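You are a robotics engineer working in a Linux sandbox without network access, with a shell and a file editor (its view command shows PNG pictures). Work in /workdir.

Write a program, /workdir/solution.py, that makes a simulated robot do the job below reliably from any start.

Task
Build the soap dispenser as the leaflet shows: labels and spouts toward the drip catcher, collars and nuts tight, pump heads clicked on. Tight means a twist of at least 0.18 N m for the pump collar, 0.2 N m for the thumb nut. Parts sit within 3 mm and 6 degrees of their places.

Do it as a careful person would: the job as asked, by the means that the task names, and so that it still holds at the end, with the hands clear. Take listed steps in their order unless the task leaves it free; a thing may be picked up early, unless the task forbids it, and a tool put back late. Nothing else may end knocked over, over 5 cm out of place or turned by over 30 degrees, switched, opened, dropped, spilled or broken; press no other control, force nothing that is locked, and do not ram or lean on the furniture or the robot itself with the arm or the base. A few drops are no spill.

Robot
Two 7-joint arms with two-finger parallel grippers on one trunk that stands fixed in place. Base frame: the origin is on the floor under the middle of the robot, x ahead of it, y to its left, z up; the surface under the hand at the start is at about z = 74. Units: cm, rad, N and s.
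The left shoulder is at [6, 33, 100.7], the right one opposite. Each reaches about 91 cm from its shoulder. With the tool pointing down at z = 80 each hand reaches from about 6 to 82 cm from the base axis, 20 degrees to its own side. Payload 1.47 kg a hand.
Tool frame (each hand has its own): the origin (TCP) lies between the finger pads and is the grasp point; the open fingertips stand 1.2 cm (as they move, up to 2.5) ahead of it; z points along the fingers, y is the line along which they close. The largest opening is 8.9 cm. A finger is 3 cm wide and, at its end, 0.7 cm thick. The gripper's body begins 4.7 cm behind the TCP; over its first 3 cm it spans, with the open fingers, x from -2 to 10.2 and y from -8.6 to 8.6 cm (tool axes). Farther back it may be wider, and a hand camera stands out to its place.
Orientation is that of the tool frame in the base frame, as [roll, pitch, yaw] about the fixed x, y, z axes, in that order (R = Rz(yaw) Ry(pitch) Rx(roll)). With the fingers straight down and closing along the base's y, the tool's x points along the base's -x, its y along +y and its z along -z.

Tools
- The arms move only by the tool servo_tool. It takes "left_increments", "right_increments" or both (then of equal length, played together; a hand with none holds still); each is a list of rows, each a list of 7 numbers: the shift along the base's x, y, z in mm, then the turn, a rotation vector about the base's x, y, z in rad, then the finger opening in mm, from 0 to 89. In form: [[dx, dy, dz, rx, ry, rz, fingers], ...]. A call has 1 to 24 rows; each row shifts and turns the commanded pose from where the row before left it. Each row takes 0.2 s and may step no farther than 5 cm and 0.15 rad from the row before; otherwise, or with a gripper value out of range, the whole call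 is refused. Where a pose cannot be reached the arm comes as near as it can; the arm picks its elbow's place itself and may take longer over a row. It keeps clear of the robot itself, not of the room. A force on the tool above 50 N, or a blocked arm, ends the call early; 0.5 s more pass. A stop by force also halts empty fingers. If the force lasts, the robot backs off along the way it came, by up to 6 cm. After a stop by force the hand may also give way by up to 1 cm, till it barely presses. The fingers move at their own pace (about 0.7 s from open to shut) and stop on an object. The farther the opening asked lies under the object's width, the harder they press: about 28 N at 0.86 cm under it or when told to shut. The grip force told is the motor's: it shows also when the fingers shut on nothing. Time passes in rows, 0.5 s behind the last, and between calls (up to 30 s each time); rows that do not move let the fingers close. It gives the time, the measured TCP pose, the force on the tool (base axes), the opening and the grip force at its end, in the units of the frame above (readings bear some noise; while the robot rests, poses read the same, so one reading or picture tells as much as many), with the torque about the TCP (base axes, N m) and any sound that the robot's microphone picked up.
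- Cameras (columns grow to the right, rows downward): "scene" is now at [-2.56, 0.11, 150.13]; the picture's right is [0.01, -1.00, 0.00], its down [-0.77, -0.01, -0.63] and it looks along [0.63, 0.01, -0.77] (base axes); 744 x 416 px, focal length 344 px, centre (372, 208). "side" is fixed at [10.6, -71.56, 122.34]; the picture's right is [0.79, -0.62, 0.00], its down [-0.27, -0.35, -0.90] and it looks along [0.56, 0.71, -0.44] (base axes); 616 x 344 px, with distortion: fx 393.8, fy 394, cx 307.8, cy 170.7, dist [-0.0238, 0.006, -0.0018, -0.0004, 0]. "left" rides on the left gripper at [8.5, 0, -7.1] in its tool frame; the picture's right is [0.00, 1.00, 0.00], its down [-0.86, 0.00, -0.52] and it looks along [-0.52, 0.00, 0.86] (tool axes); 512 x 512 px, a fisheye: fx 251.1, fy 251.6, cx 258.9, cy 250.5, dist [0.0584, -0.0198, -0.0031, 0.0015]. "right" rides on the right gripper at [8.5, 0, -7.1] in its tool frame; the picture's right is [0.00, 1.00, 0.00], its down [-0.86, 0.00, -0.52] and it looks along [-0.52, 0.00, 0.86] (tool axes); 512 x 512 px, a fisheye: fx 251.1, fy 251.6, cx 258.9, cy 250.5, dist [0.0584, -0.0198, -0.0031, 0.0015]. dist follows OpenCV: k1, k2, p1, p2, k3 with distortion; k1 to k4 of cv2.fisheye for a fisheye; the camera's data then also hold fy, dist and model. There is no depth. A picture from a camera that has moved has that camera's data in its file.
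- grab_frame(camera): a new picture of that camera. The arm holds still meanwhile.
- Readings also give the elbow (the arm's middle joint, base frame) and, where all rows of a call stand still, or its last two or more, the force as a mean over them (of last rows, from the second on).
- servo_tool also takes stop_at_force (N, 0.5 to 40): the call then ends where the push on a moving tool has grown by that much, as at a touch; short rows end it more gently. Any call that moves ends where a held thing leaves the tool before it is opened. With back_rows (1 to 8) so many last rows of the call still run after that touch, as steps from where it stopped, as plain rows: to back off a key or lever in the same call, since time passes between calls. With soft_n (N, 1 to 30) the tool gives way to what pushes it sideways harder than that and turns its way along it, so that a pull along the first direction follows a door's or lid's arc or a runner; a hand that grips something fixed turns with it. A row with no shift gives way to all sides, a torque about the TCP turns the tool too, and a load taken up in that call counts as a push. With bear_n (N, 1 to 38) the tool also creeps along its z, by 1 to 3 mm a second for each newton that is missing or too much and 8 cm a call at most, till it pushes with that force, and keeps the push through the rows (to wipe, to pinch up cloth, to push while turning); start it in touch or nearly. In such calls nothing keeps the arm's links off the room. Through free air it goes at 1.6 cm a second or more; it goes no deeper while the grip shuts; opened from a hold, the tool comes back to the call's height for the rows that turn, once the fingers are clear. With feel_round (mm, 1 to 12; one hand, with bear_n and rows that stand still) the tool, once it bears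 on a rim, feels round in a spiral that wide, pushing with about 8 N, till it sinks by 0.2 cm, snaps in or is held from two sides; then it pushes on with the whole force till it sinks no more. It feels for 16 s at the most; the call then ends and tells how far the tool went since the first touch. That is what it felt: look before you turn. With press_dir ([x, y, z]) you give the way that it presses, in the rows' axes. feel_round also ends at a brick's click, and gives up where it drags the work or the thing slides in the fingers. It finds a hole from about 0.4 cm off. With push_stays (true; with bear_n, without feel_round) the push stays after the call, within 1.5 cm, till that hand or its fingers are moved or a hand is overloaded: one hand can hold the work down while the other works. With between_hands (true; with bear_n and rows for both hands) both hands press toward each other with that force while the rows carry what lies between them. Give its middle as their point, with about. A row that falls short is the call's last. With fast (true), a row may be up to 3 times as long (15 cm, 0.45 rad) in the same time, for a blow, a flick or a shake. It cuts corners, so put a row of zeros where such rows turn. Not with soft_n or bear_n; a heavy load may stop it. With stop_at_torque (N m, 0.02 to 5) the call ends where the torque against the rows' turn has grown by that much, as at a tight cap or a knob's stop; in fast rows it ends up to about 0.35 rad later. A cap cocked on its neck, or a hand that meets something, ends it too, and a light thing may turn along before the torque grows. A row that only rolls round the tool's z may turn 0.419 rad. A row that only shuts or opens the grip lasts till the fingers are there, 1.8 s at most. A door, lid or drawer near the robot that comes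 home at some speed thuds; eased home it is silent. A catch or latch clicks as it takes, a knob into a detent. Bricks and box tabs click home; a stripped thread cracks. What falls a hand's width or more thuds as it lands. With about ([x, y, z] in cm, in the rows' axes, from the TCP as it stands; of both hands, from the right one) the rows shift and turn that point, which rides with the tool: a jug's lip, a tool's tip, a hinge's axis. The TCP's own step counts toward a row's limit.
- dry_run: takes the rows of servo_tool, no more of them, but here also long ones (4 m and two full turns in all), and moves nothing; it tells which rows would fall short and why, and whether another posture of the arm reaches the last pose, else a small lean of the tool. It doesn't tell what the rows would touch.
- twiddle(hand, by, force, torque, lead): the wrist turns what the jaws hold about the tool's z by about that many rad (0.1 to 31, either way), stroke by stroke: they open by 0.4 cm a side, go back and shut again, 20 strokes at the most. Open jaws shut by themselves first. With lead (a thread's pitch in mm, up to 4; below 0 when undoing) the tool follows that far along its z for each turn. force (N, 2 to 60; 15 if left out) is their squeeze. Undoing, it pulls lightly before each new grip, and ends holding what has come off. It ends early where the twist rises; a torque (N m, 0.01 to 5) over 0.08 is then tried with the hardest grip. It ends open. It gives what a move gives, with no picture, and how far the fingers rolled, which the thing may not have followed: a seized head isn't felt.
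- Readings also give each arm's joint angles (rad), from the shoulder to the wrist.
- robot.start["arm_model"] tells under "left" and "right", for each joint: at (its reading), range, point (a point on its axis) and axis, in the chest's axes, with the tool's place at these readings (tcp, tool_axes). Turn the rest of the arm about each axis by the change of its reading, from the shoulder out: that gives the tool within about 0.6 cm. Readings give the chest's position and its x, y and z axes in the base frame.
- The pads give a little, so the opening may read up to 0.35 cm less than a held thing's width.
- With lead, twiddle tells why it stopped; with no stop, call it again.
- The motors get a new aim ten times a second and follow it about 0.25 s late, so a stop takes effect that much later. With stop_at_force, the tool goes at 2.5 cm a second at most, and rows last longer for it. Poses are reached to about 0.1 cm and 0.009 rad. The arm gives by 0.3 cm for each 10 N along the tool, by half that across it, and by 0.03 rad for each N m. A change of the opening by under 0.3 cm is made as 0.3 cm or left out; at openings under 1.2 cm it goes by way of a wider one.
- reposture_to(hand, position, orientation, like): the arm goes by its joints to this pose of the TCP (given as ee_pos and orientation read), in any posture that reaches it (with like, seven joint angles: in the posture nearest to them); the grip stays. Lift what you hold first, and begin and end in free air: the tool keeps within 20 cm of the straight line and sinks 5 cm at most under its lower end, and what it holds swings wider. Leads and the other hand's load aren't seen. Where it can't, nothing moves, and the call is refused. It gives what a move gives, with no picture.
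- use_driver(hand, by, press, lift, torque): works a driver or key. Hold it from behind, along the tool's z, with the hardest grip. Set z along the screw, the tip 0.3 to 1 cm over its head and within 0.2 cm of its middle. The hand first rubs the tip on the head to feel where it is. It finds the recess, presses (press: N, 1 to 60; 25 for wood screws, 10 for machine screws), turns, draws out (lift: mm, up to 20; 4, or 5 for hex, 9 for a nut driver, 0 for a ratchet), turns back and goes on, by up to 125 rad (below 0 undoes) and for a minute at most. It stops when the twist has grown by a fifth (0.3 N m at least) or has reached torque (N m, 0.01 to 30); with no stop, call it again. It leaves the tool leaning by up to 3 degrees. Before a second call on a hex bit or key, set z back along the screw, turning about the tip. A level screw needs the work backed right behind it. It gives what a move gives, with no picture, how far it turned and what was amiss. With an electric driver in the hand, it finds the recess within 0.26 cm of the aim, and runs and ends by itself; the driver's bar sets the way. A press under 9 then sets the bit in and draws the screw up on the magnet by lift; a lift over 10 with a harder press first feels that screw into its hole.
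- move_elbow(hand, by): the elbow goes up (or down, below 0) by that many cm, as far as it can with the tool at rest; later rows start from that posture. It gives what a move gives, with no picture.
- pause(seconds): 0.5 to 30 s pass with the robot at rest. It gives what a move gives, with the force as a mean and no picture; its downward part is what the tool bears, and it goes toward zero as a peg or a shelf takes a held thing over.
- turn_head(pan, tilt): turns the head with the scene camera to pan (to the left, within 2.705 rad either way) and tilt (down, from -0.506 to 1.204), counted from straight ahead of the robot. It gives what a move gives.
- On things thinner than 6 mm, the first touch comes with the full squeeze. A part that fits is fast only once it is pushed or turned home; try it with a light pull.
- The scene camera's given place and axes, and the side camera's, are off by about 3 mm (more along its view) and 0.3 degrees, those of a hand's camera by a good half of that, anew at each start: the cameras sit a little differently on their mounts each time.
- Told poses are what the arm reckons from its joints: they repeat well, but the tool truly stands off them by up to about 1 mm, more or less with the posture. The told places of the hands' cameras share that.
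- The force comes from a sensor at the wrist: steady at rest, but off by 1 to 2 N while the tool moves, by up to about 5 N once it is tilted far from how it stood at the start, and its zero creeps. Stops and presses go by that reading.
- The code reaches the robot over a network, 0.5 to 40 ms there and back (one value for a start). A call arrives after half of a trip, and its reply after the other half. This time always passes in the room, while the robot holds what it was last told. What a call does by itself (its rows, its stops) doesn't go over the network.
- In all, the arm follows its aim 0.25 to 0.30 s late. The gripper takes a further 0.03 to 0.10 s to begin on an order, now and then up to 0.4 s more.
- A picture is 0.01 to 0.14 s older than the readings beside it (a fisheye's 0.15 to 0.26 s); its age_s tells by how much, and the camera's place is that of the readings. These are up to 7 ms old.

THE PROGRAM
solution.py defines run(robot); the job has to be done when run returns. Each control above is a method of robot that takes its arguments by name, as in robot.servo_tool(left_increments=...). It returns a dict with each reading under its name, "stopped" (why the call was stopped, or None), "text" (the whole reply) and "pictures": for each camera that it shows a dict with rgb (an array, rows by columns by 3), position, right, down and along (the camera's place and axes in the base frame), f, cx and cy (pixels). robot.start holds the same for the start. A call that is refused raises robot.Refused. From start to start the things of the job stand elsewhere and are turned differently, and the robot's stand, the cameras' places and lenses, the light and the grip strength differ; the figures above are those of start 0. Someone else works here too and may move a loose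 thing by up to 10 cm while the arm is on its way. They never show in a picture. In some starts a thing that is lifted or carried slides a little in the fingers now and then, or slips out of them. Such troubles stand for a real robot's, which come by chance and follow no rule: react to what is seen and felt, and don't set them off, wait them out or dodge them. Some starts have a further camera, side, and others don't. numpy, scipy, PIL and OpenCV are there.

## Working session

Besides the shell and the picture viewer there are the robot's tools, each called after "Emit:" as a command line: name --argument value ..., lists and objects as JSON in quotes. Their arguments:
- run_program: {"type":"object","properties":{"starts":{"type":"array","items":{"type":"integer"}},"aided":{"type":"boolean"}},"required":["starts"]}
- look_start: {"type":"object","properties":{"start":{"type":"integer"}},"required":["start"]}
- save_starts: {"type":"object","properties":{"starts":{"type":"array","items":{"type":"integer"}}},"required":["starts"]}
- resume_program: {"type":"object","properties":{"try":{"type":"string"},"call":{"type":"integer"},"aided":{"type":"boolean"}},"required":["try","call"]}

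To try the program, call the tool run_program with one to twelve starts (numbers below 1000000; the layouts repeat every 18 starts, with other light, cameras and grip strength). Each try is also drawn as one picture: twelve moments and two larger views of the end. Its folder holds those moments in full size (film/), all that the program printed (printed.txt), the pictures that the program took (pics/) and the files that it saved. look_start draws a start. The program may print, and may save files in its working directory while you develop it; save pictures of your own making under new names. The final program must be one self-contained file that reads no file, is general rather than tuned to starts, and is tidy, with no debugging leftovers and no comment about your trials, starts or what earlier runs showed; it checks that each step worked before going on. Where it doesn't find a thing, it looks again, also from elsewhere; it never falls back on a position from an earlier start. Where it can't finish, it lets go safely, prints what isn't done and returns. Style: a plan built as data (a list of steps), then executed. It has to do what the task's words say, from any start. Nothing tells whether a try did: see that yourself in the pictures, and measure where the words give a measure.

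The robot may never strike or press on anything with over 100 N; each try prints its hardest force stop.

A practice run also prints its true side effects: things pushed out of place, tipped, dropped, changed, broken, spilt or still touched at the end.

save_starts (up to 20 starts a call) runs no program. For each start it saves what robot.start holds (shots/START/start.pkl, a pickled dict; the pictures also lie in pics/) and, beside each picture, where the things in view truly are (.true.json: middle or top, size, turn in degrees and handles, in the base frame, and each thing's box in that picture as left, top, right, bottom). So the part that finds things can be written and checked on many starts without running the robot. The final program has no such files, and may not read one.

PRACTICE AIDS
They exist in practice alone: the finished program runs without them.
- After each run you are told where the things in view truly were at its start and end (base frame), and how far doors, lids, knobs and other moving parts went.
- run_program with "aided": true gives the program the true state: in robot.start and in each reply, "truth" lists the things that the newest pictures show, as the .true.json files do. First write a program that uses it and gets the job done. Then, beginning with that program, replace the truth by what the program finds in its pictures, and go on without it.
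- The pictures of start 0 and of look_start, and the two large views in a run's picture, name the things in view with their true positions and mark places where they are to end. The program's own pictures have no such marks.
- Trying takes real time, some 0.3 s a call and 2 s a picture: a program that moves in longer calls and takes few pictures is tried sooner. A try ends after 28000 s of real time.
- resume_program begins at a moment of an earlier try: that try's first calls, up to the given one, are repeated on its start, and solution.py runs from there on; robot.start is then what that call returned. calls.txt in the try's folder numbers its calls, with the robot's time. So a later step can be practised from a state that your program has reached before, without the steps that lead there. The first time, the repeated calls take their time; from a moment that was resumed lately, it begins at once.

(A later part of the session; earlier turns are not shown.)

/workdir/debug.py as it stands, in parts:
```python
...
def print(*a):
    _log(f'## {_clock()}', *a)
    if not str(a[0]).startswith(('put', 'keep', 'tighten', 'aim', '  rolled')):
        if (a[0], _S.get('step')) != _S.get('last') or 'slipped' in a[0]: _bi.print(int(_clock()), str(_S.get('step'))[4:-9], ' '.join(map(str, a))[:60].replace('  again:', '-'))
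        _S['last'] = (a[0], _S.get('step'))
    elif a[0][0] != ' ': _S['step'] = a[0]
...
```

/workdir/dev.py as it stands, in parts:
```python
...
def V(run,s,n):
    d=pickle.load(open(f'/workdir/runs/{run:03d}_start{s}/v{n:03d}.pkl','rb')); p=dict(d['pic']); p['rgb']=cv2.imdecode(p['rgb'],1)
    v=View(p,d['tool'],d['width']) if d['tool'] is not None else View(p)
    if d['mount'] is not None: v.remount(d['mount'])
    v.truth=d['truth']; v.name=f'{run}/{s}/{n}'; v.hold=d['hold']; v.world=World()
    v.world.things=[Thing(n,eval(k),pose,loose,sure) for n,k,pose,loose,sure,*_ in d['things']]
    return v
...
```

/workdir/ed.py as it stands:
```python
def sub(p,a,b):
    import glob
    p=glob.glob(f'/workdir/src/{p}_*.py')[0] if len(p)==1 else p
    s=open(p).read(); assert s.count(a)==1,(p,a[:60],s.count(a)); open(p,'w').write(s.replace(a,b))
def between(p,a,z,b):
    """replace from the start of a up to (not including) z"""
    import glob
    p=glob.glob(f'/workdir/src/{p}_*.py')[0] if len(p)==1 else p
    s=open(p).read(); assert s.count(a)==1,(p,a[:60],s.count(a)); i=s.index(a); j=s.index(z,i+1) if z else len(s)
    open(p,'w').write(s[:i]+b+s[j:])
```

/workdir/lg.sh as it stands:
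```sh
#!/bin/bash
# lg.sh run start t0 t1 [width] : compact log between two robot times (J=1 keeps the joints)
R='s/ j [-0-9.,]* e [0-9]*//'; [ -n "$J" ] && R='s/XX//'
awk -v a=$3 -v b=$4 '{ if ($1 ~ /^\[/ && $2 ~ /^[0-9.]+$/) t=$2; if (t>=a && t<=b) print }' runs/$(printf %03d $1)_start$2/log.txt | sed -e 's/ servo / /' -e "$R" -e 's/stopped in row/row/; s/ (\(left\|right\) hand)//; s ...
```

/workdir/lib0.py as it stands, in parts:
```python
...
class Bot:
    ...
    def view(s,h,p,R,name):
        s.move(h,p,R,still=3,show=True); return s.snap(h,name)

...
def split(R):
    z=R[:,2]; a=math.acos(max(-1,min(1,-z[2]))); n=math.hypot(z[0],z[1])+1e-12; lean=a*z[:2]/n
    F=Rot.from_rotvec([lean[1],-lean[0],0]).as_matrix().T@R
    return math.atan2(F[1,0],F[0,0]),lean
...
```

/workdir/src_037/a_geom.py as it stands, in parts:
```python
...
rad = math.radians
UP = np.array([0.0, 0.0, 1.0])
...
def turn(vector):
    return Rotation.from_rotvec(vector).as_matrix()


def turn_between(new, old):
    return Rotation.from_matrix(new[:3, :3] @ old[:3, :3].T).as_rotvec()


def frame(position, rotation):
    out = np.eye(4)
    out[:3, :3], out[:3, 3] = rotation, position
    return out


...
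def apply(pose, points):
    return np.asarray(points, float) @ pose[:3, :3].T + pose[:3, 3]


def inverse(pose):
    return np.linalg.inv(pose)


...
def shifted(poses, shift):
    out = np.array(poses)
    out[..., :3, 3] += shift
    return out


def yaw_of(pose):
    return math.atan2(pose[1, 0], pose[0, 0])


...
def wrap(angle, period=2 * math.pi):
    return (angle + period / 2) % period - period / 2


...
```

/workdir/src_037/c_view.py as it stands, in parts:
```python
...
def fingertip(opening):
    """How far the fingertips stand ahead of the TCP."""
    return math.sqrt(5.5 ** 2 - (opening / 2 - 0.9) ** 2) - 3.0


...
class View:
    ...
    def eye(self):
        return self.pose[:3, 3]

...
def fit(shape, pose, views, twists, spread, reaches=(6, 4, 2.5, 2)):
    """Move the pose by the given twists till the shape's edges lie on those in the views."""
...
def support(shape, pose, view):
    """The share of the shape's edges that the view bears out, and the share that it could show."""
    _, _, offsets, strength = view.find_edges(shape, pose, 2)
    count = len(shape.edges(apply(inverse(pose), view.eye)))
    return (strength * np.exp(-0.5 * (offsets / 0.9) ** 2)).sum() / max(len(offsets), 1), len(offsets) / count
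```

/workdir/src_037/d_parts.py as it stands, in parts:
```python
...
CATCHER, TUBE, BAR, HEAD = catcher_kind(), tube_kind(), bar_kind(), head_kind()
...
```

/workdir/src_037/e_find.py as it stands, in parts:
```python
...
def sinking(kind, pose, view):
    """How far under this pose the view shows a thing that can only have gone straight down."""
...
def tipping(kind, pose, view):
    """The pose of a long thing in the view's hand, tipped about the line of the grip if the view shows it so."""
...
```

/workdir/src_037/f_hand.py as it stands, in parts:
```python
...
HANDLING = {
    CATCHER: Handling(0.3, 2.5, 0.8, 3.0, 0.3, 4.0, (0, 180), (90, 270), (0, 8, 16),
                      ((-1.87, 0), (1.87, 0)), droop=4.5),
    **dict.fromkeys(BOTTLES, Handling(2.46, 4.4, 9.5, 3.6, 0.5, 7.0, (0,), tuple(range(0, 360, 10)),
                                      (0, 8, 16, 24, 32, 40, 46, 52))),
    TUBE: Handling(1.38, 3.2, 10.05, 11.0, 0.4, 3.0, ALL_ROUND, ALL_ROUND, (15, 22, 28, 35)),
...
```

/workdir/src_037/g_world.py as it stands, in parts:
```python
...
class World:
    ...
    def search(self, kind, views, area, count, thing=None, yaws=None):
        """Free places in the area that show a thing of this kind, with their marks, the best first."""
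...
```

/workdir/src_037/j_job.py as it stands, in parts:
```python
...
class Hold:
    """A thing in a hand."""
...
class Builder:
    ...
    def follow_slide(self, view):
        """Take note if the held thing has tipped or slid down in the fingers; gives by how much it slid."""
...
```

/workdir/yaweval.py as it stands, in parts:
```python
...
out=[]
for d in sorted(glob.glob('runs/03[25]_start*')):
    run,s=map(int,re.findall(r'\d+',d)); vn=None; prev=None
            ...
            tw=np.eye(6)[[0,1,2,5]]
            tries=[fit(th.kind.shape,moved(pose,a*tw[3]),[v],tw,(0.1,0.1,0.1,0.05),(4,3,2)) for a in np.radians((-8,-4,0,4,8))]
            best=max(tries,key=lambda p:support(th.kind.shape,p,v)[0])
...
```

```bash
cd /workdir; ./lg.sh 37 126 738 775 150 | grep -v "look v" | head -22; echo; ./lg.sh 37 130 750 775 150 | grep -v "look v" | head -14;  echo; ./lg.sh 37 127 225 365 150 | grep -v "look v\|n4 stop\|n2[0-4] stop=5.*row\|n5 stop" | head -60
```

```text
740.7 r n21  p 41.95,-46.01,105.99 a 0.2,15,0.2 F -0.9,-0.4,0.3 w 4.92
746.0 l n24  p 59.08,35.01,83.81 a -90.5,20.2,0.1 F -0.1,0,0.3 w 6.34
746.8 l n1  p 59.08,35.01,83.84 a -90.5,20.2,0.1 F -0.1,-0.2,0.3 w 6.34
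   pin lock bar True m0.91 s1.00 (59.08,32.41,74.00 y-0.5 t0.0) TRUE [59.1, 32.4] z[74.0, 74.9] y0.0 t0
748.5 l n5  p 59.18,35.01,82.78 a -90.5,20.2,0.1 F -0.3,0,0.2 w 6.34
754.0 l n24 stop=6 p 59.17,35.01,77.36 a -90.4,20.2,0 F -0.3,-0.2,1 w 6.34 row 24: TOUCH
   lower over 0.57 goal [59.1  35.02 76.79]
## 754.0   again: the fingers met something on the way down
756.6 l n10  p 59.13,35.01,84.3 a -90.5,20.2,0.1 F -0.2,-0.1,0 w 6.34
761.6 l n22  p 60.45,32.38,95.87 a -0.7,25.5,0 F -0.2,-0.1,0.2 w 6.34
763.2 l n3  p 60.45,32.38,95.87 a -0.7,25.5,0 F -0.3,-0.1,0.3 w 8.88
766.2 l n12  p 45.41,42.96,96.59 a 14.3,18.2,0.1 F -0.3,-0.2,0.2 w 8.88
769.4 l n13  p 45.53,21.99,96.62 a -15.6,18.2,-0.2 F -0.3,-0.1,0.3 w 8.88
   refind lock bar True  1s (57.63,41.89,74.00 y-0.5 t0.0) TRUE [57.6, 41.9] z[74.0, 74.9] y0.0 t0
   plan lock bar 0.0s 2.2 l True (70.01,0.01,84.55 y-0.2 t0.0) [-91.  20.   0.] -90

751.4 r n10  p 64.97,-12.01,94.98 a -10.3,-0.5,-0.4 F -0.1,-0.3,0 w 4.91
   confirm pump collar m0.79 s0.86 (65.01,-11.95,85.00 y-0.0 t0.0) -> (64.95,-12.01,85.00 y-0.0 t0.0) TRUE [65.0, -12.0] z[85.0, 86.7] y-161.0 t0
   base m0.66 s0.42 (65.04,-5.00,74.00 y0.1 t0.0)
## 751.4 put the lock bar in place
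   plan lock bar 0.0s 1.6 l True (65.02,-4.95,84.55 y-0.0 t0.0) [59.  8.  0.] -90
756.2 r n20  p 42.01,-45.97,105.96 a 0.2,15,0.2 F -0.6,-0.5,0.5 w 4.91
761.0 l n21  p 49.18,38.63,83.58 a 59.2,7.9,-0.1 F 0.1,0.8,0.3 w 6.27
   pin lock bar True m0.94 s1.00 (50.54,40.79,74.00 y149.4 t0.0) TRUE [50.5, 40.8] z[74.0, 74.9] y149.0 t0
762.7 l n5  p 49.17,38.63,82.6 a 59.2,7.9,-0.1 F 0.2,0.5,0.1 w 6.27
768.3 l n24 stop=6 p 49.24,38.61,77.05 a 59.2,7.8,0 F -0.1,0.8,1.1 w 6.32 row 24: TOUCH
   lower over 0.45 goal [49.24 38.61 76.6 ]
## 768.3   again: the fingers met something on the way down
770.9 l n10  p 49.22,38.58,84.04 a 59.2,7.9,-0.1 F 0.4,0.7,0.1 w 6.27

225.7 l n5  p 63.57,31.57,92.37 a 4.3,23.9,0.1 F 0.2,0.1,0.4 w 4.44
231.0 l n24 stop=6 p 63.56,31.5,86.54 a 4.3,23.9,0.1 F 0.1,0,0.4 w 4.44
231.9 l n2 stop=6 p 63.56,31.51,86.46 a 4.3,23.9,0.1 F 0.1,0.1,0.2 w 4.44
   lower over 0.08 goal [63.54 31.54 86.38]
   pin body wash True m0.78 s0.87 (63.78,31.60,74.00 y74.3 t0.0) TRUE [63.9, 31.6] z[74.0, 85.0] y74.0 t0
233.6 l n3  p 63.53,31.57,86.35 a 4.3,23.9,0 F 0.3,0.5,0.3 w 2.48
   pin body wash True m0.75 s0.65 (63.81,31.54,74.00 y74.2 t0.0) TRUE [63.9, 31.6] z[74.0, 85.0] y74.0 t0
236.0 l n9  p 63.51,31.53,93.4 a 4.3,24,0.1 F 0.1,0.1,-2.5 w 2.48
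241.4 l n24  p 54.86,-16.71,93.33 a -69.5,23.7,-0.1 F 0.2,0.7,-2.7 w 2.48
243.7 l n9  p 64.85,-16.74,91.11 a -69.6,24.1,0.1 F 0,0.1,-2.4 w 2.48
   sinking BODY_WASH -0.01
   held body wash  (64.93,-17.06,78.76 y0.3 t0.2) TRUE [65.0, -17.0] z[78.7, 89.8] y-4.0 t1
246.0 l n8  p 64.93,-16.75,91.16 a -70.1,23.6,0.2 F -0.1,-0.1,-2.4 w 2.48
   lower over 1.98 goal [ 64.94 -16.72  87.55]
   lower over 1.85 goal [ 64.93 -16.72  87.55]
   lower over 2.01 goal [ 64.96 -16.72  87.55]
   lower over 2.04 goal [ 65.11 -16.72  87.55]
   lower over 2.01 goal [ 64.77 -16.72  87.55]
   lower over 1.99 goal [ 64.94 -16.55  87.55]
   lower over 2.01 goal [ 64.94 -16.89  87.55]
   lower over 2.04 goal [ 65.06 -16.6   87.55]
   lower over 2.01 goal [ 64.82 -16.84  87.55]
   lower over 2.02 goal [ 64.82 -16.6   87.55]
   lower over 2.03 goal [ 65.06 -16.84  87.55]
287.5 l n5  p 65.05,-16.85,91.11 a -69.9,24,-0 F -0.2,0.3,-2.6 w 2.44
289.7 l n8  p 64.97,-16.76,91.13 a -69.9,24,-0 F 0,0.3,-2.4 w 2.44
   sinking BODY_WASH -0.05
   held body wash  (65.02,-17.07,78.78 y0.0 t0.1) TRUE [65.0, -17.0] z[78.7, 89.8] y-7.0 t0
292.0 l n8  p 64.97,-16.67,91.14 a -69.9,24,-0 F 0.1,-0.1,-2.5 w 2.44
   lower over 2.02 goal [ 64.94 -16.69  87.55]
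   lower over 1.92 goal [ 64.92 -16.7   87.55]
   lower over 2.03 goal [ 64.96 -16.69  87.55]
   lower over 2.01 goal [ 65.26 -16.69  87.55]
   lower over 2.01 goal [ 64.62 -16.7   87.55]
   lower over 2.04 goal [ 64.94 -16.37  87.55]
   lower over 2.03 goal [ 64.94 -17.01  87.55]
   lower over 2.03 goal [ 65.16 -16.47  87.55]
   lower over 2.03 goal [ 64.71 -16.92  87.55]
   lower over 2.02 goal [ 64.71 -16.47  87.55]
   lower over 2.03 goal [ 65.17 -16.92  87.55]
334.0 l n5  p 65.15,-16.89,91.11 a -69.5,23.9,0.1 F 0.2,0.3,-2.8 w 2.39
## 334.0   again: the body wash doesn't go down to its seat
334.9 l n2 stop=8 p 65.17,-16.91,91.63 a -69.6,23.9,0.1 F 0.1,0.4,-2.5 w 2.39
340.3 l n24  p 46.48,31.08,93.29 a 4.2,23.8,-0 F 0.5,0.4,-2.6 w 2.39
342.7 l n9  p 56.48,31.05,93.31 a 4.2,23.8,-0 F -0.1,0.5,-2.5 w 2.39
   sinking BODY_WASH -0.09
   held body wash  (56.74,31.01,80.96 y74.1 t0.1) TRUE [56.7, 31.1] z[80.9, 92.0] y65.0 t0
345.3 l n10  p 63.46,31.53,93.36 a 4.2,24,-0 F 0,0.4,-2.2 w 2.39
350.6 l n24 stop=5 p 63.48,31.6,86.83 a 4.2,24,-0 F 0.1,0.2,-2.4 w 2.39
352.4 l n14 stop=5 p 63.49,31.57,86.36 a 4.2,23.9,-0.1 F -0.2,0.1,-1.5 w 2.39 row 6: TOUCH
   lower over 0.01 goal [63.53 31.57 86.35]
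353.8 l n3  p 63.49,31.57,86.36 a 4.2,23.9,-0 F -0.1,0.3,0.1 w 4.39
356.3 l n10  p 63.52,31.54,93.36 a 4.2,23.9,-0.1 F 0,0.5,-0.1 w 4.39
   confirm body wash m0.84 s1.00 (63.81,31.54,74.00 y74.2 t0.0) -> (63.68,31.53,74.00 y65.8 t0.0) TRUE [63.7, 31.6] z[74.0, 85.0] y65.0 t0
   base m0.63 s0.35 (64.96,-10.18,74.00 y-0.0 t0.0)
   plan body wash 0.0s 0.9 l True (65.01,-16.99,75.20 y0.1 t0.0) [26. 24.  0.] -40
359.0 l n10  p 63.48,31.41,93.43 a 25.8,24,0 F -0.2,0,0.1 w 4.39
   pin body wash True m0.83 s1.00 (63.68,31.52,74.00 y65.0 t0.0) TRUE [63.7, 31.6] z[74.0, 85.0] y65.0 t0
360.6 l n5  p 63.45,31.4,92.36 a 25.3,24,0 F 0.1,0.2,0.1 w 4.39
```

```bash
cd /workdir; sed -i "s/runs\/03\[25\]_start/runs\/03[257]_start/; s/for a in np.radians((-8,-4,0,4,8))/for a in np.radians(range(-12,13,4))/" yaweval.py; python yaweval.py 2>&1 | tail -25; grep -n "held\|again\|refind\|plan sh" runs/037_start131/log.txt | head -40 | cut -c1-150
```

```text
7.0 -0.5  0.38 0.70 t0 37/127/35 body wash
-5.8 1.5  0.47 0.73 t1 37/131/34 shampoo
-4.9 -0.4  0.27 0.59 t1 35/118/32 conditioner
4.3 0.2  0.46 0.68 t1 37/127/34 body wash
-4.2 0.9  0.53 0.84 t0 37/131/33 shampoo
-4.2 -1.6  0.29 0.67 t0 35/118/31 conditioner
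-4.0 1.2  0.32 0.53 t2 35/116/25 shampoo
-4.0 2.9  0.43 0.55 t2 35/116/26 shampoo
-4.0 -0.5  0.40 0.76 t0 35/116/24 shampoo
0.3 -2.6  0.50 0.68 t0 35/112/32 conditioner
0.0 2.0  0.38 0.53 t0 35/123/32 conditioner
-2.0 -0.3  0.48 0.69 t0 35/119/35 conditioner
0.8 2.0  0.42 0.59 t1 32/108/29 conditioner
-1.0 -1.9  0.66 0.71 t0 35/115/30 conditioner
0.1 1.7  0.56 0.62 t0 37/125/38 body wash
0.9 -1.6  0.43 0.74 t0 37/126/28 conditioner
0.7 1.6  0.53 0.62 t0 32/108/28 conditioner
0.0 -1.5  0.50 0.68 t1 32/102/39 body wash
-1.2 -1.4  0.55 0.67 t0 32/102/33 conditioner
-1.0 -1.4  0.60 0.74 t0 35/115/31 conditioner
-1.1 -1.3  0.69 0.72 t0 37/115/30 conditioner
-0.2 -1.2  0.55 0.70 t0 37/126/22 shampoo
121 [1.386 0.772] [0.179 0.36 ]
94:   held drip catcher  (58.86,14.05,78.24 y0.1 t0.3) TRUE [58.8, 14.2] z[78.3, 80.0] y-180.0 t0
104:   plan shampoo 0.0s 0.3 l True (65.00,17.09,75.20 y0.1 t0.0) [-33.   8.  -0.] 10
117:[70] 174.9 l servo n9  p 77.02,22.29,92.36 a -31.3,7.9,0.1 F 0.2,0,-0.3 w 0.0 j 0.1,0.9,0.1,0.9,-0,1.2,-0.4 e 115 stopped in row 6 (left hand): th
118:## 174.9   again: it slipped out of the fingers
127:   refind shampoo True  2s (76.74,22.24,74.00 y49.7 t0.0) TRUE [76.7, 22.2] z[74.0, 85.0] y-40.0 t0
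132:   plan shampoo 0.0s 0.4 l True (65.00,17.09,75.20 y0.1 t0.0) [-60.  16.   0.] -20
149:   held shampoo  (58.42,19.47,78.83 y-0.2 t0.1) TRUE [58.3, 19.4] z[78.8, 89.8] y4.0 t0
187:   held shampoo  (58.42,19.54,78.78 y0.2 t0.1) TRUE [58.2, 19.5] z[78.7, 89.8] y6.0 t1
222:## 311.0   again: the shampoo doesn't go down to its seat
227:   held shampoo SLID (73.42,28.34,80.21 y-39.8 t0.2) TRUE [73.3, 28.3] z[80.2, 91.2] y-30.0 t0
237:   plan shampoo 0.0s 0.5 l True (65.00,17.09,75.20 y0.1 t0.0) [8. 8. 0.] 40
250:[157] 347.3 l servo n9  p 76.83,22.34,93.13 a 9.7,8,-0.1 F 0.4,-0.6,-0.5 w 0.0 j 0.3,0.9,-0.3,0.9,0.2,1.2,0.3 e 115 stopped in row 8 (left hand): 
251:## 347.3   again: it slipped out of the fingers
260:   refind shampoo True FALLEN[SHAMPOO] 6s (68.23,31.86,74.00 y132.5 t0.0) TRUE [67.6, 32.4] z[74.0, 79.4] y-48.0 t90
261:   plan shampoo 0.8s 5.2 l False (37.33,28.00,78.66 y180.0 t90.0) [-48.  35.   0.] -0
279:   held shampoo  (34.42,28.06,83.26 y23.0 t89.4) TRUE [35.7, 28.1] z[73.9, 86.2] y-3.0 t21
287:   held shampoo  (34.32,28.03,82.72 y-87.0 t90.0) TRUE [34.4, 27.9] z[74.6, 85.8] y0.0 t2
292:## 401.4   again: the shampoo doesn't go down to its seat
298:   held shampoo  (66.29,33.96,81.05 y131.7 t0.2) TRUE [68.0, 32.0] z[78.3, 84.0] y-48.0 t92
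306:   held shampoo  (66.30,34.09,81.03 y131.7 t0.2) TRUE [68.0, 32.1] z[78.3, 84.0] y-48.0 t91
311:## 424.1   again: the shampoo doesn't go down to its seat
316:   held shampoo  (66.32,34.06,81.00 y131.8 t0.1) TRUE [68.0, 32.1] z[78.4, 83.9] y-48.0 t91
324:   held shampoo  (66.27,34.14,80.90 y132.3 t0.2) TRUE [68.0, 32.2] z[78.2, 83.8] y-48.0 t91
329:## 441.6   again: the shampoo doesn't go down to its seat
341:   refind lock bar True  1s (65.97,41.86,74.00 y1.0 t0.0) TRUE [66.0, 41.8] z[74.0, 74.9] y1.0 t0
342:   refind shampoo True FALLEN[SHAMPOO] 6s (70.46,29.43,74.74 y136.1 t6.9) TRUE [70.1, 29.9] z[74.0, 80.9] y-44.0 t85
343:   plan shampoo 1.3s 8.2 l False (55.00,38.00,74.00 y180.0 t0.0) [-42.  29.  -4.] -0
360:   held shampoo  (51.99,37.95,77.99 y-180.0 t0.2) TRUE [51.0, 37.9] z[77.8, 83.3] y0.0 t90
369:   plan shampoo 0.7s 4.7 l False (47.33,38.00,78.66 y180.0 t90.0) [-0. 35. -0.] -0
387:[248] 527.5 l servo n9  p 53.5,37.94,85.2 a -0.2,34.9,-0.2 F -0.2,-0.4,-0.2 w 0.0 j 0.2,0.1,-0.2,2.4,1.7,-0,-1.7 e 129 stopped in row 8 (left hand
388:## 527.5   again: it slipped out of the fingers
399:   refind shampoo True FALLEN[SHAMPOO] 2s (56.03,38.21,74.00 y179.5 t0.0) TRUE [55.2, 38.2] z[74.0, 79.4] y-1.0 t90
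400:   plan shampoo 0.8s 4.7 l False (47.33,38.00,78.66 y180.0 t90.0) [-0. 35.  0.] -0
417:[271] 575.0 l servo n20  p 50.56,38.08,85.22 a -0.4,-25.8,0.3 F 0.1,-0.4,-0.5 w 0.0 j 0.3,0.5,-0.4,1.8,0.1,1.4,-0.2 e 125 stopped in row 10 (left 
418:## 575.0   again: it slipped out of the fingers
427:   refind shampoo True FALLEN[SHAMPOO] 1s (50.26,38.28,74.00 y176.4 t0.0) TRUE [49.4, 38.3] z[74.0, 79.4] y-4.0 t90
428:   plan shampoo 0.7s 4.6 l False (47.33,38.00,78.66 y180.0 t90.0) [-4. 35.  0.] -0
448:   held shampoo  (44.28,38.00,82.69 y-17.2 t89.8) TRUE [47.1, 37.9] z[78.1, 89.1] y0.0 t0
465:   plan shampoo 0.0s 0.0 l True (65.00,17.09,75.20 y0.1 t0.0) [-20.   0.   0.] -20
482:   held shampoo  (58.45,19.46,78.80 y0.0 t0.1) TRUE [58.3, 19.4] z[78.8, 89.8] y1.0 t0
```

```bash
cd /workdir; cat > e1.py <<'E'
from ed import *
between('e','def tipping(kind, pose, view):','def label_votes','''def swivelled(kind, pose, view, pivot, axis, least, most):
    """The pose of a held thing, turned about the axis if the view shows it turned by least to most degrees."""
    def turned(angle):
        return frame(pivot - turn(angle * axis) @ pivot, turn(angle * axis)) @ pose

    twists = np.vstack([np.eye(6)[:3], [*np.cross(axis, pose[:3, 3] - pivot), *axis]])
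    tries = [fit(kind.shape, turned(angle), [view], twists, (0.1, 0.1, 0.1, 0.05))
             for angle in np.radians(range(-most, most + 1, 4))]
    best = max(tries, key=lambda p: support(kind.shape, p, view)[0])
    shows = support(kind.shape, best, view)[0] > max(0.45, support(kind.shape, pose, view)[0] + 0.1)
    angle = turn_between(best, pose) @ axis
    return turned(angle) if shows and abs(angle) > rad(least) else pose


''')
between('j','''        """Take note if the held thing has tipped or slid''','''        return slide
''','''        """Take note if the held thing has tipped, turned or slid down in the fingers; gives by how much it slid."""
        hold, kind, pose = self.hold, self.hold.thing.kind, view.tool @ self.hold.pose
        if kind is BAR:
            pinch = apply(view.tool, (0, 0, fingertip(hold.handling.width) - 0.4))
            pose = swivelled(kind, pose, view, pinch, view.tool[:3, 1], 1.2, 24)
        slide = sinking(kind, pose, view)
        slide *= slide > 0.25
        pose = shifted(pose, -slide * UP)
        if kind in BOTTLES:
            pose = swivelled(kind, pose, view, pose[:3, 3], UP, 3, 12)
        hold.thing.pose, hold.pose = pose, inverse(view.tool) @ pose
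''')
E
python e1.py; cat > yaweval2.py <<'E'
from dev import *
import re
out=[]
for d in sorted(glob.glob('runs/03[2457]_start*')):
    run,s=map(int,re.findall(r'\d+',d)); vn=None
    for l in open(d+'/log.txt'):
        m=re.search(r'look v(\d+)',l)
        if m: vn=int(m.group(1))
        m=re.match(r'   held (shampoo|conditioner|body wash|lock bar)',l)
        if m and 'TRUE' in l:
            ty,tt=map(float,re.search(r'y([-\d.]+) t([-\d.]+)$',l.strip()).groups())
            v=V(run,s,vn); th=[t for t in v.world.things if t.name==m.group(1)][0]
            if th.kind not in BOTTLES+(BAR,): continue
            class B: pass
            b=B(); b.hold=Hold(None,th,HANDLING[th.kind],v.hold[1],None,0); p0=v.tool@v.hold[1]; Builder.follow_slide(b,v); p=th.pose
            a=np.degrees(np.linalg.norm(turn_between(p,p0)))
            tilt=lambda p:math.degrees(math.acos(min(1,p[2,2])))
            e=lambda p:math.degrees(wrap(yaw_of(p)-rad(ty),math.pi))
            if a>0.1 or abs(e(p))>2.5: print(v.name,th.name,f'yaw err {e(p0):.1f}->{e(p):.1f} tilt {tilt(p0):.1f}->{tilt(p):.1f} true {tt}',p[:3,3].round(2),l.split('TRUE')[1].strip()[:32])
E
python yaweval2.py 2>&1 | tail -50 | cut -c1-150
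```

```text
32/12/83 lock bar yaw err -0.8->-0.8 tilt 0.7->6.1 true 5.0 [70.53  4.19 90.96] [70.5, 4.4] z[89.6, 93.2] y-178.
34/0/17 lock bar yaw err 0.0->-0.0 tilt 0.2->11.1 true 11.0 [68.32  1.03 94.43] [68.3, 0.9] z[91.7, 97.9] y0.0 t
34/12/17 lock bar yaw err -0.1->-0.1 tilt 0.3->3.1 true 3.0 [69.97  2.94 95.18] [69.9, 3.0] z[94.4, 96.8] y-180.
34/15/17 lock bar yaw err -0.2->-0.2 tilt 0.1->5.2 true 5.0 [65.08 -3.21 95.06] [65.0, -3.1] z[93.8, 97.2] y0.0 
34/7/17 lock bar yaw err 0.3->0.3 tilt 0.2->13.8 true 14.0 [68.51 -3.67 92.73] [68.4, -3.8] z[89.3, 97.0] y0.0 
35/114/28 shampoo yaw err 89.8->89.8 tilt 0.1->0.1 true 0.0 [53.18 36.78 78.02] [53.4, 36.8] z[78.0, 89.0] y150.
35/115/83 lock bar yaw err -62.4->-62.4 tilt 0.9->0.9 true 93.0 [69.58 -2.35 96.28] [68.8, 9.4] z[74.0, 102.3] y-118
35/115/84 lock bar yaw err -3.6->-3.6 tilt 0.0->0.0 true 104.0 [69.99 -2.   95.04] [70.0, 11.6] z[74.2, 101.6] y-17
35/115/95 lock bar yaw err -33.4->-33.4 tilt 0.7->0.7 true 88.0 [69.65 -2.08 96.03] [69.5, 9.5] z[74.0, 102.1] y33.0
35/116/24 shampoo yaw err -4.0->-0.3 tilt 0.1->0.1 true 0.0 [59.74 12.54 78.81] [59.7, 12.6] z[78.7, 89.8] y4.0 
35/116/25 shampoo yaw err -4.0->1.3 tilt 0.3->0.3 true 2.0 [59.65 12.65 78.53] [59.6, 12.6] z[78.6, 89.9] y4.0 
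35/116/26 shampoo yaw err -4.0->2.8 tilt 0.3->0.3 true 2.0 [65.13 17.08 76.88] [65.0, 17.0] z[77.0, 88.3] y4.0 
35/116/27 shampoo yaw err -4.4->-4.4 tilt 0.5->0.5 true 5.0 [74.39 43.99 80.99] [74.3, 44.2] z[81.0, 92.5] y-122
35/118/31 conditioner yaw err -4.2->-4.2 tilt 0.1->0.1 true 0.0 [58.09  3.88 78.84] [58.0, 3.9] z[78.7, 89.8] y4.0 t
35/118/32 conditioner yaw err -4.9->-0.3 tilt 0.1->0.1 true 1.0 [58.06  3.88 78.79] [58.0, 4.0] z[78.6, 89.8] y5.0 t
35/122/26 shampoo yaw err -0.0->7.9 tilt 0.3->0.3 true 0.0 [53.07 29.28 78.04] [53.0, 29.3] z[78.0, 89.0] y-180
37/127/34 body wash yaw err 4.3->0.2 tilt 0.2->0.2 true 1.0 [ 64.93 -17.06  78.76] [65.0, -17.0] z[78.7, 89.8] y-4.
37/127/35 body wash yaw err 7.0->-0.5 tilt 0.1->0.1 true 0.0 [ 65.02 -17.07  78.78] [65.0, -17.0] z[78.7, 89.8] y-7.
37/127/36 body wash yaw err 9.1->-0.2 tilt 0.1->0.1 true 0.0 [56.74 31.01 80.96] [56.7, 31.1] z[80.9, 92.0] y65.0
37/127/86 lock bar yaw err 0.0->0.0 tilt 0.2->3.4 true 3.0 [ 64.98 -13.09  94.92] [65.0, -13.1] z[94.0, 96.4] y0.0
37/131/33 shampoo yaw err -4.2->1.0 tilt 0.1->0.1 true 0.0 [58.42 19.47 78.83] [58.3, 19.4] z[78.8, 89.8] y4.0 
37/131/34 shampoo yaw err -5.8->1.6 tilt 0.1->0.1 true 1.0 [58.42 19.54 78.78] [58.2, 19.5] z[78.7, 89.8] y6.0 
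37/131/35 shampoo yaw err -9.8->-0.5 tilt 0.2->0.2 true 0.0 [73.42 28.34 80.21] [73.3, 28.3] z[80.2, 91.2] y-30.
```

```bash
cd /workdir; cat src/a_geom.py src/b_shape.py src/c_view.py
```

```text
import copy
import math
from contextlib import suppress
from dataclasses import dataclass, field, replace
from functools import cache, cached_property, partial
from itertools import product

import cv2
import numpy as np
from scipy.ndimage import binary_closing, binary_fill_holes, gaussian_filter
from scipy.spatial.transform import Rotation

rad = math.radians
UP = np.array([0.0, 0.0, 1.0])
TABLE = 74.0
BENCH = (22.0, 102.0, -72.0, 72.0)


# ---------------------------------------------------------------- frames

def turn(vector):
    return Rotation.from_rotvec(vector).as_matrix()


def turn_between(new, old):
    return Rotation.from_matrix(new[:3, :3] @ old[:3, :3].T).as_rotvec()


def frame(position, rotation):
    out = np.eye(4)
    out[:3, :3], out[:3, 3] = rotation, position
    return out


def upright(x, y, z, yaw=0.0):
    return frame((x, y, z), turn(UP * yaw))


def apply(pose, points):
    return np.asarray(points, float) @ pose[:3, :3].T + pose[:3, 3]


def inverse(pose):
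    return np.linalg.inv(pose)


def moved(pose, twist):
    """The pose shifted by twist[:3] and turned about its own origin by twist[3:]."""
    return frame(pose[:3, 3] + twist[:3], turn(twist[3:]) @ pose[:3, :3])


def jolts(twists, centre):
    """For each twist, the move that shifts by its first half and turns about the centre by its second."""
    out = np.tile(np.eye(4), twists.shape[:-1] + (1, 1))
    out[..., :3, :3] = turn(twists[..., 3:].reshape(-1, 3)).reshape(twists.shape[:-1] + (3, 3))
    out[..., :3, 3] = twists[..., :3] + centre - out[..., :3, :3] @ centre
    return out


def shifted(poses, shift):
    out = np.array(poses)
    out[..., :3, 3] += shift
    return out


def yaw_of(pose):
    return math.atan2(pose[1, 0], pose[0, 0])


def heading(angle):
    return np.array([math.cos(angle), math.sin(angle), 0.0])


def bearing(vector):
    return math.atan2(vector[1], vector[0])


def wrap(angle, period=2 * math.pi):
    return (angle + period / 2) % period - period / 2


def apart(a, b):
    """The level distance between two poses."""
    return math.hypot(*(a[:2, 3] - b[:2, 3]))


# ---------------------------------------------------------------- shapes

def box_points(low, high, spacing):
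    """Points all over the faces of a box."""
    axes = [np.linspace(a, b, math.ceil((b - a) / spacing) + 1) for a, b in zip(low, high)]
    points = np.stack(np.meshgrid(*axes), -1).reshape(-1, 3)
    return points[((points == low) | (points == high)).any(1)]


@dataclass(frozen=True)
class Prism:
    """An upright prism on a rectangle with rounded corners; a cylinder if they take it all."""
    half_x: float
    half_y: float
    corner: float
    foot: float
    top: float
    x: float = 0.0
    y: float = 0.0

    def gap(self, points):
        """Level distance from the wall, below 0 inside."""
        q = np.abs(points[..., :2] - (self.x, self.y)) - (self.half_x, self.half_y) + self.corner
        return np.linalg.norm(np.maximum(q, 0), axis=-1) + np.minimum(q.max(-1), 0) - self.corner

    def holds(self, points, slack):
        z = points[..., 2]
        return (self.gap(points) < slack) & (z > self.foot - slack) & (z < self.top + slack)

    def distance(self, points, margin):
        """How near the nearest point comes to the prism, widened by the margin."""
        level = self.gap(points) - margin
        height = np.maximum(self.foot - points[:, 2], points[:, 2] - self.top)
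        return (np.hypot(np.maximum(level, 0), np.maximum(height, 0))
                + np.minimum(np.maximum(level, height), 0)).min()

    def skin(self):
        points = box_points((-self.half_x, -self.half_y, self.foot), (self.half_x, self.half_y, self.top), 1.4)
        if self.corner == self.half_x:
            points[:, :2] /= np.maximum(np.hypot(*points[:, :2].T) / self.corner, 1)[:, None]
        return points + (self.x, self.y, 0)

    def rim(self, z, inside=0):
        """Edge samples (point, direction, sign) round the wall; inside: +1 lighter, -1 darker."""
        if self.corner == self.half_x == self.half_y:
            angles = np.linspace(0, 2 * math.pi, int(10 + 12 * self.corner), endpoint=False)
            rows = [(*(self.corner * heading(a)), *heading(a + math.pi / 2)) for a in angles]
        else:
            rows = []
            for side in range(4):
                out, half = (self.half_x, self.half_y)[::-1 if side % 2 else 1]
                half -= self.corner + min(0.3, half / 2)
                normal, along = heading(side * math.pi / 2), heading((side + 1) * math.pi / 2)
                rows += [(*(out * normal + s * along), *along)
                         for s in np.linspace(-half, half, int(2 + 3.5 * math.sqrt(half)))]
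        return np.column_stack([rows, np.full(len(rows), inside)]) + (self.x, self.y, z, 0, 0, 0, 0)

    def flanks(self, eye):
        """Edge samples on the two upright outlines that are seen from the eye."""
        if self.gap(eye) < 0.1:
            return np.zeros((0, 7))
        angles = np.linspace(0.01, 2 * math.pi, 72)
        normals = np.column_stack([np.cos(angles), np.sin(angles)])
        core = np.array([self.half_x, self.half_y]) - self.corner
        wall = np.sign(normals) * core + normals * self.corner + (self.x, self.y)
        sight = np.arctan2(*(wall - eye[:2]).T[::-1]) - bearing((self.x, self.y) - eye[:2])
        height = self.top - self.foot
        levels = self.foot + height * np.linspace(0.15, 0.85, int(1 + 2.5 * math.sqrt(height)))
        return np.array([(*wall[pick(wrap(sight))], z, 0, 0, 1, 0)
                         for pick in (np.argmin, np.argmax) for z in levels])


class Pebble(Prism):
    """A box that is rounded along all its edges."""

    @cached_property
    def core(self):
        half = np.array([self.half_x, self.half_y, (self.top - self.foot) / 2])
        return np.array([self.x, self.y, self.foot + half[2]]), half - self.corner

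    def holds(self, points, slack):
        middle, half = self.core
        return np.linalg.norm(np.maximum(np.abs(points - middle) - half, 0), axis=-1) < self.corner + slack

    def flanks(self, eye):
        """Edge samples all round the outline that is seen from the eye."""
        (middle, half), rows = self.core, []
        for axis, first, second, side in product(range(3), *[(-1, 1)] * 3):
            along, u, v = np.roll(np.eye(3), -axis, 0) * [[1], [first], [second]]
            edge = middle + half * (u + v)
            sight = (eye - edge) @ np.array([u, v]).T
            angle = wrap(bearing(sight) + side * math.acos(min(1.0, self.corner / np.linalg.norm(sight))))
            if 0 <= angle <= math.pi / 2:
                edge = edge + self.corner * (u * math.cos(angle) + v * math.sin(angle))
                rows += [(*(edge + s * half * along), *along, 0) for s in np.linspace(-0.95, 0.95, 9)]
        return np.reshape(rows, (-1, 7))


def cylinder(radius, foot, top, x=0.0, y=0.0):
    return Prism(radius, radius, radius, foot, top, x, y)


def block(half_x, half_y, foot, top, x=0.0, y=0.0):
    return Prism(half_x, half_y, 0.0, foot, top, x, y)


def hidden(points, eye, solids):
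    """Which points lie behind one of the solids."""
    ways = (eye - points)[..., None, :]
    steps = np.r_[np.geomspace(0.15, 2, 10), np.arange(2.6, 22, 0.7)][:, None]
    line = points[..., None, :] + ways * np.minimum(steps / np.linalg.norm(ways, axis=-1, keepdims=True), 1)
    out = np.zeros(points.shape[:-1], bool)
    for solid in solids:
        out |= solid.holds(line, -0.03).any(-1)
    return out


def meets(solids, poses, eye, rays):
    """By pose of the solids and ray from the eye: whether the ray meets the box round one of them."""
    back = inverse(poses)
    start = (back[:, :3] @ np.r_[eye, 1])[..., None].astype(np.float32)
    pace = 1 / (back[:, :3, :3].astype(np.float32) @ rays.T.astype(np.float32) + 1e-9)
    out = False
    for skin in (solid.skin().astype(np.float32) for solid in solids):
        one, other = ((end[:, None] - start) * pace for end in (skin.min(0), skin.max(0)))
        out = out | (np.minimum(one, other).max(1) < np.maximum(one, other).min(1))
    return out


@dataclass(frozen=True, eq=False)
class Shape:
    """Solids with their edges, in a frame at the middle of the thing's foot."""
    solids: tuple
    rims: tuple
    outlined: tuple = ()
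    opaque: bool = True
    soft_rims: tuple = ()      # good for finding the thing, too soft to measure by

    @cached_property
    def skin(self):
        return np.vstack([solid.skin() for solid in self.solids])

    @cached_property
    def radius(self):
        return np.hypot(*self.skin[:, :2].T).max()

    @cached_property
    def height(self):
        return self.skin[:, 2].max()

    def edges(self, eye):
        rows = np.vstack([*self.rims, *(self.solids[i].flanks(eye) for i in self.outlined)])
        return rows[~hidden(rows[:, :3], eye, self.solids)] if self.opaque else rows


@dataclass(frozen=True, eq=False)
class Tipped(Shape):
    """A shape that has fallen over: the standing one's frame has this attitude in a level frame."""
    standing: Shape = None
    attitude: np.ndarray = None

    @cached_property
    def skin(self):
        return apply(self.attitude, self.standing.skin)

    def edges(self, eye):
        rows = self.standing.edges(apply(inverse(self.attitude), eye))
        return np.column_stack([apply(self.attitude, rows[:, :3]), rows[:, 3:6] @ self.attitude[:3, :3].T, rows[:, 6]])


def tipped(shape, attitude):
    skins = [apply(attitude, solid.skin()) for solid in shape.solids]
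    solids = tuple(block(*(high - low)[:2] / 2, low[2], high[2], *(high + low)[:2] / 2)
                   for low, high in ((skin.min(0), skin.max(0)) for skin in skins))
    fallen = Tipped(solids, (), standing=shape, attitude=attitude)
    return replace(fallen, rims=(fallen.edges(200 * UP),))


# ---------------------------------------------------------------- pictures

def fingertip(opening):
    """How far the fingertips stand ahead of the TCP."""
    return math.sqrt(5.5 ** 2 - (opening / 2 - 0.9) ** 2) - 3.0


def finger_boxes(opening):
    """Boxes (low and high corner, tool frame) round the pad, the finger and the links on the +y side."""
    y, z = opening / 2, fingertip(opening)
    return [((-1.45, y, z - 3.6), (1.45, y + 0.7, z)),
            ((-1.0, y, z - 4.6), (1.0, y + 1.35, z - 1.5)),
            ((-1.2, y + 0.4, z - 6.0), (1.2, y + 2.2, z - 3.8)),
            ((-1.2, y + 1.0, z - 7.5), (1.2, y + 3.8, z - 5.1)),
            ((-1.2, y + 3.0, z - 9.5), (1.2, min(y + 5.2, 8.7), -3.8 - 0.035 * opening ** 2))]


def finger_outline():
    """The straight edges of the wide open fingers that their own camera sees against the room."""
    lines = (((-1.0, 4.44, 1.095), (1.0, 4.44, 1.095), 6), ((-1.395, 4.44, -1.8), (-1.395, 4.44, 0.6), 6),
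             ((1.45, 4.75, 1.2), (1.45, 5.0, 1.2), 2), ((1.45, 5.274, 0.9), (1.45, 5.274, -0.1), 3),
             ((1.45, 5.361, -0.8), (1.45, 5.361, -2.1), 4))
    rows = np.array([(*point, *np.sign(np.subtract(end, start)), 1)
                     for start, end, count in lines for point in np.linspace(start, end, count)])
    return Shape((), (rows, rows * (1, -1, 1, 1, -1, 1, -1)), opaque=False)


def grid(area, cell, z):
    """Points at height z that cover the area (least x, most x, least y, most y)."""
    xs, ys = np.meshgrid(np.arange(*area[:2], cell), np.arange(*area[2:], cell), indexing="ij")
    return np.dstack([xs, ys, np.full_like(xs, z)])


def corners(low, high):
    return np.array([(x, y, z) for x in (low[0], high[0]) for y in (low[1], high[1])
                     for z in (low[2], high[2])])


class View:
    """A picture and its camera; for a hand's camera also the tool pose and the finger opening."""

    def __init__(self, picture, tool=None, opening=None):
        self.rgb = np.asarray(picture["rgb"], np.float32)
        u, _, vt = np.linalg.svd(np.array([picture["right"], picture["down"], picture["along"]]).T)
        self.told = self.pose = frame(picture["position"], u @ vt)
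        self.focal = np.array([picture["f"], picture.get("fy", picture["f"])])
        self.centre = np.array([picture["cx"], picture["cy"]]) - 0.5
        self.fisheye = picture["dist"] if picture.get("model") == "fisheye" else None
        self.tool, self.screens = tool, ()
        self.clear = self.room_mask(opening)
        self.colours = self.relative_colours()

    @property
    def eye(self):
        return self.pose[:3, 3]

    def remount(self, correction):
        self.pose = self.told @ correction
        return self

    def past(self, screens):
        """The same view, blind wherever one of these (pose, solids) stands in the way."""
        twin = copy.copy(self)
        twin.screens = screens
        return twin

    def unmasked(self):
        twin = copy.copy(self)
        twin.clear = np.ones_like(self.clear)
        return twin

    def project(self, points):
        q = (points - self.eye) @ self.pose[:3, :3]
        if self.fisheye is None:
            return q[..., :2] / np.maximum(q[..., 2:], 1e-3) * self.focal + self.centre
        off = np.hypot(q[..., 0], q[..., 1]) + 1e-9
        angle = np.minimum(np.arctan2(off, q[..., 2]), 1.5)
        bent = angle * np.polyval([*self.fisheye[::-1], 1], angle ** 2)
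        return q[..., :2] * (bent / off)[..., None] * self.focal + self.centre

    def room_mask(self, opening):
        """1 where the picture shows the room, 0 on the hand itself and outside the lens's circle."""
        mask = np.ones(self.rgb.shape[:2], np.uint8)
        if self.tool is not None:
            rows, cols = np.indices(mask.shape)
            mask[np.hypot(cols - self.centre[0], rows - self.centre[1]) > 1.1 * self.focal[0]] = 0
            body = self.project(apply(self.tool, [(3.6, 0, -5.0)]))[0]
            mask[int(body[1]):] = 0
            for box in finger_boxes(opening):
                for side in (1, -1):
                    outline = self.project(apply(self.tool, corners(*box) * (1, side, 1)))
                    cv2.fillConvexPoly(mask, cv2.convexHull(outline.round().astype(np.int32)), 0)
        return cv2.erode(mask, np.ones((5, 5), np.uint8), borderValue=0).astype(np.float32)

    def relative_colours(self):
        """Brightness, redness and blueness of each pixel, as logs against the table's wood."""
        logs = np.log(self.rgb + 4)
        image = np.dstack([logs.mean(2), logs[..., 0] - logs[..., 1], logs[..., 2] - logs[..., 1]])
        bench = grid(BENCH, 1.5, TABLE)
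        found = self.sample(image, self.project(bench))[self.sees(bench)]
        wood = np.median(found, 0)
        for _ in range(3):
            off = np.linalg.norm(found[:, 1:] - wood[1:], axis=1)
            wood = np.median(found[off <= max(0.12, np.percentile(off, 20))], 0)
        return image - wood

    def sees(self, points):
        seen = self.sample(self.clear, self.project(points)) > 0.99
        for pose, solids in self.screens:
            back = inverse(pose)
            seen &= ~hidden(apply(back, points), apply(back, self.eye), solids)
        return seen

    def worth(self, points):
        """How much the view tells of level faces at these points: about 1 from 30 cm above."""
        sight = self.eye - points
        return (self.sample(self.clear, self.project(points))
                * 900 * np.maximum(sight[..., 2], 0) / np.linalg.norm(sight, axis=-1) ** 3)

    @staticmethod
    def sample(image, pixels, mode=cv2.INTER_LINEAR):
        pixels = np.asarray(pixels, np.float32)
        out = cv2.remap(image, pixels.reshape(len(pixels), -1, 2), None, mode)
        return out.reshape(pixels.shape[:-1] + image.shape[2:])

    def find_edges(self, shape, pose, reach):
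        """Look for the shape's edges within reach pixels of where the pose puts them.

        Gives the points, their normals in the picture, how far off each edge lies and its strength.
        """
        rows = shape.edges(apply(inverse(pose), self.eye))
        points = apply(pose, rows[:, :3])
        pixels = self.project(points)
        along = self.project(apply(pose, rows[:, :3] + 0.01 * rows[:, 3:6])) - pixels
        along /= np.linalg.norm(along, axis=1, keepdims=True) + 1e-12
        normals = np.column_stack([along[:, 1], -along[:, 0]])
        steps = np.arange(-reach - 1, reach + 1.01, 0.25)
        line = pixels[:, None] + steps[:, None] * normals[:, None]
        left, middle, right = (self.sample(self.rgb, line + k * along[:, None], cv2.INTER_CUBIC)
                               for k in (-1, 0, 1))
        profile = (left + middle + right) / 3
        level = profile.mean((1, 2), keepdims=True) + 50
        slope = (profile[:, 4:] - profile[:, :-4]) / level
        askew = np.sqrt((((right - left) / (2 * level))[:, 3:-3] ** 2).mean(2))
        sign = rows[:, 6:]
        size = np.where(sign == 0, np.sqrt((slope ** 2).mean(2)), np.maximum(sign * slope.mean(2), 0))
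        before, here, after = size[:, :-2], size[:, 1:-1], size[:, 2:]
        steps = steps[3:-3]
        merit = here * (here >= before) * (here >= after) * np.exp(-0.5 * (steps / reach) ** 2)
        best = np.arange(len(rows)), merit.argmax(1)
        bend = before[best] - 2 * here[best] + after[best] - 1e-9
        offsets = steps[best[1]] + 0.25 * np.clip(0.5 * (before[best] - after[best]) / bend, -1, 1)
        strength = (np.clip((here[best] - 0.012) / 0.05, 0, 1) * (merit[best] > 0)
                    / (1 + (2 * askew[best] / (here[best] + 0.02)) ** 4))
        seen = self.sees(points)
        return points[seen], normals[seen], offsets[seen], strength[seen]

    def drift(self, points, normals, twists, origin):
        """Pixels that each edge moves along its normal for a unit of each twist about the origin."""
        shifts = twists[:, None, :3] + np.cross(twists[:, None, 3:], points - origin)
        return ((self.project(points + 1e-4 * shifts) - self.project(points)) * normals).sum(2).T / 1e-4


def robust_step(slopes, offsets, strength, reach, state, spread):
    """The change of state that best explains the edge offsets, with a prior of this spread."""
    step = np.zeros(len(state))
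    for width in np.geomspace(reach, max(0.4, reach / 5), 8):
        weight = 0.4 * strength / (1 + ((offsets - slopes @ step) / width) ** 2) ** 2
        step = np.linalg.solve((slopes.T * weight) @ slopes + np.diag(spread ** -2.0),
                               (slopes.T * weight) @ offsets - state / spread ** 2)
    return step


def fit(shape, pose, views, twists, spread, reaches=(6, 4, 2.5, 2)):
    """Move the pose by the given twists till the shape's edges lie on those in the views."""
    state, spread = np.zeros(len(twists)), np.array(spread, float)
    for reach in reaches:
        now = moved(pose, state @ twists)
        found = [view.find_edges(shape, now, reach) for view in views]
        slopes = np.vstack([view.drift(*f[:2], twists, now[:3, 3]) for view, f in zip(views, found)])
        offsets, strength = (np.concatenate([f[i] for f in found]) for i in (2, 3))
        state += robust_step(slopes, offsets, strength, reach, state, spread)
    return moved(pose, state @ twists)


def support(shape, pose, view):
    """The share of the shape's edges that the view bears out, and the share that it could show."""
    _, _, offsets, strength = view.find_edges(shape, pose, 2)
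    count = len(shape.edges(apply(inverse(pose), view.eye)))
    return (strength * np.exp(-0.5 * (offsets / 0.9) ** 2)).sum() / max(len(offsets), 1), len(offsets) / count
```

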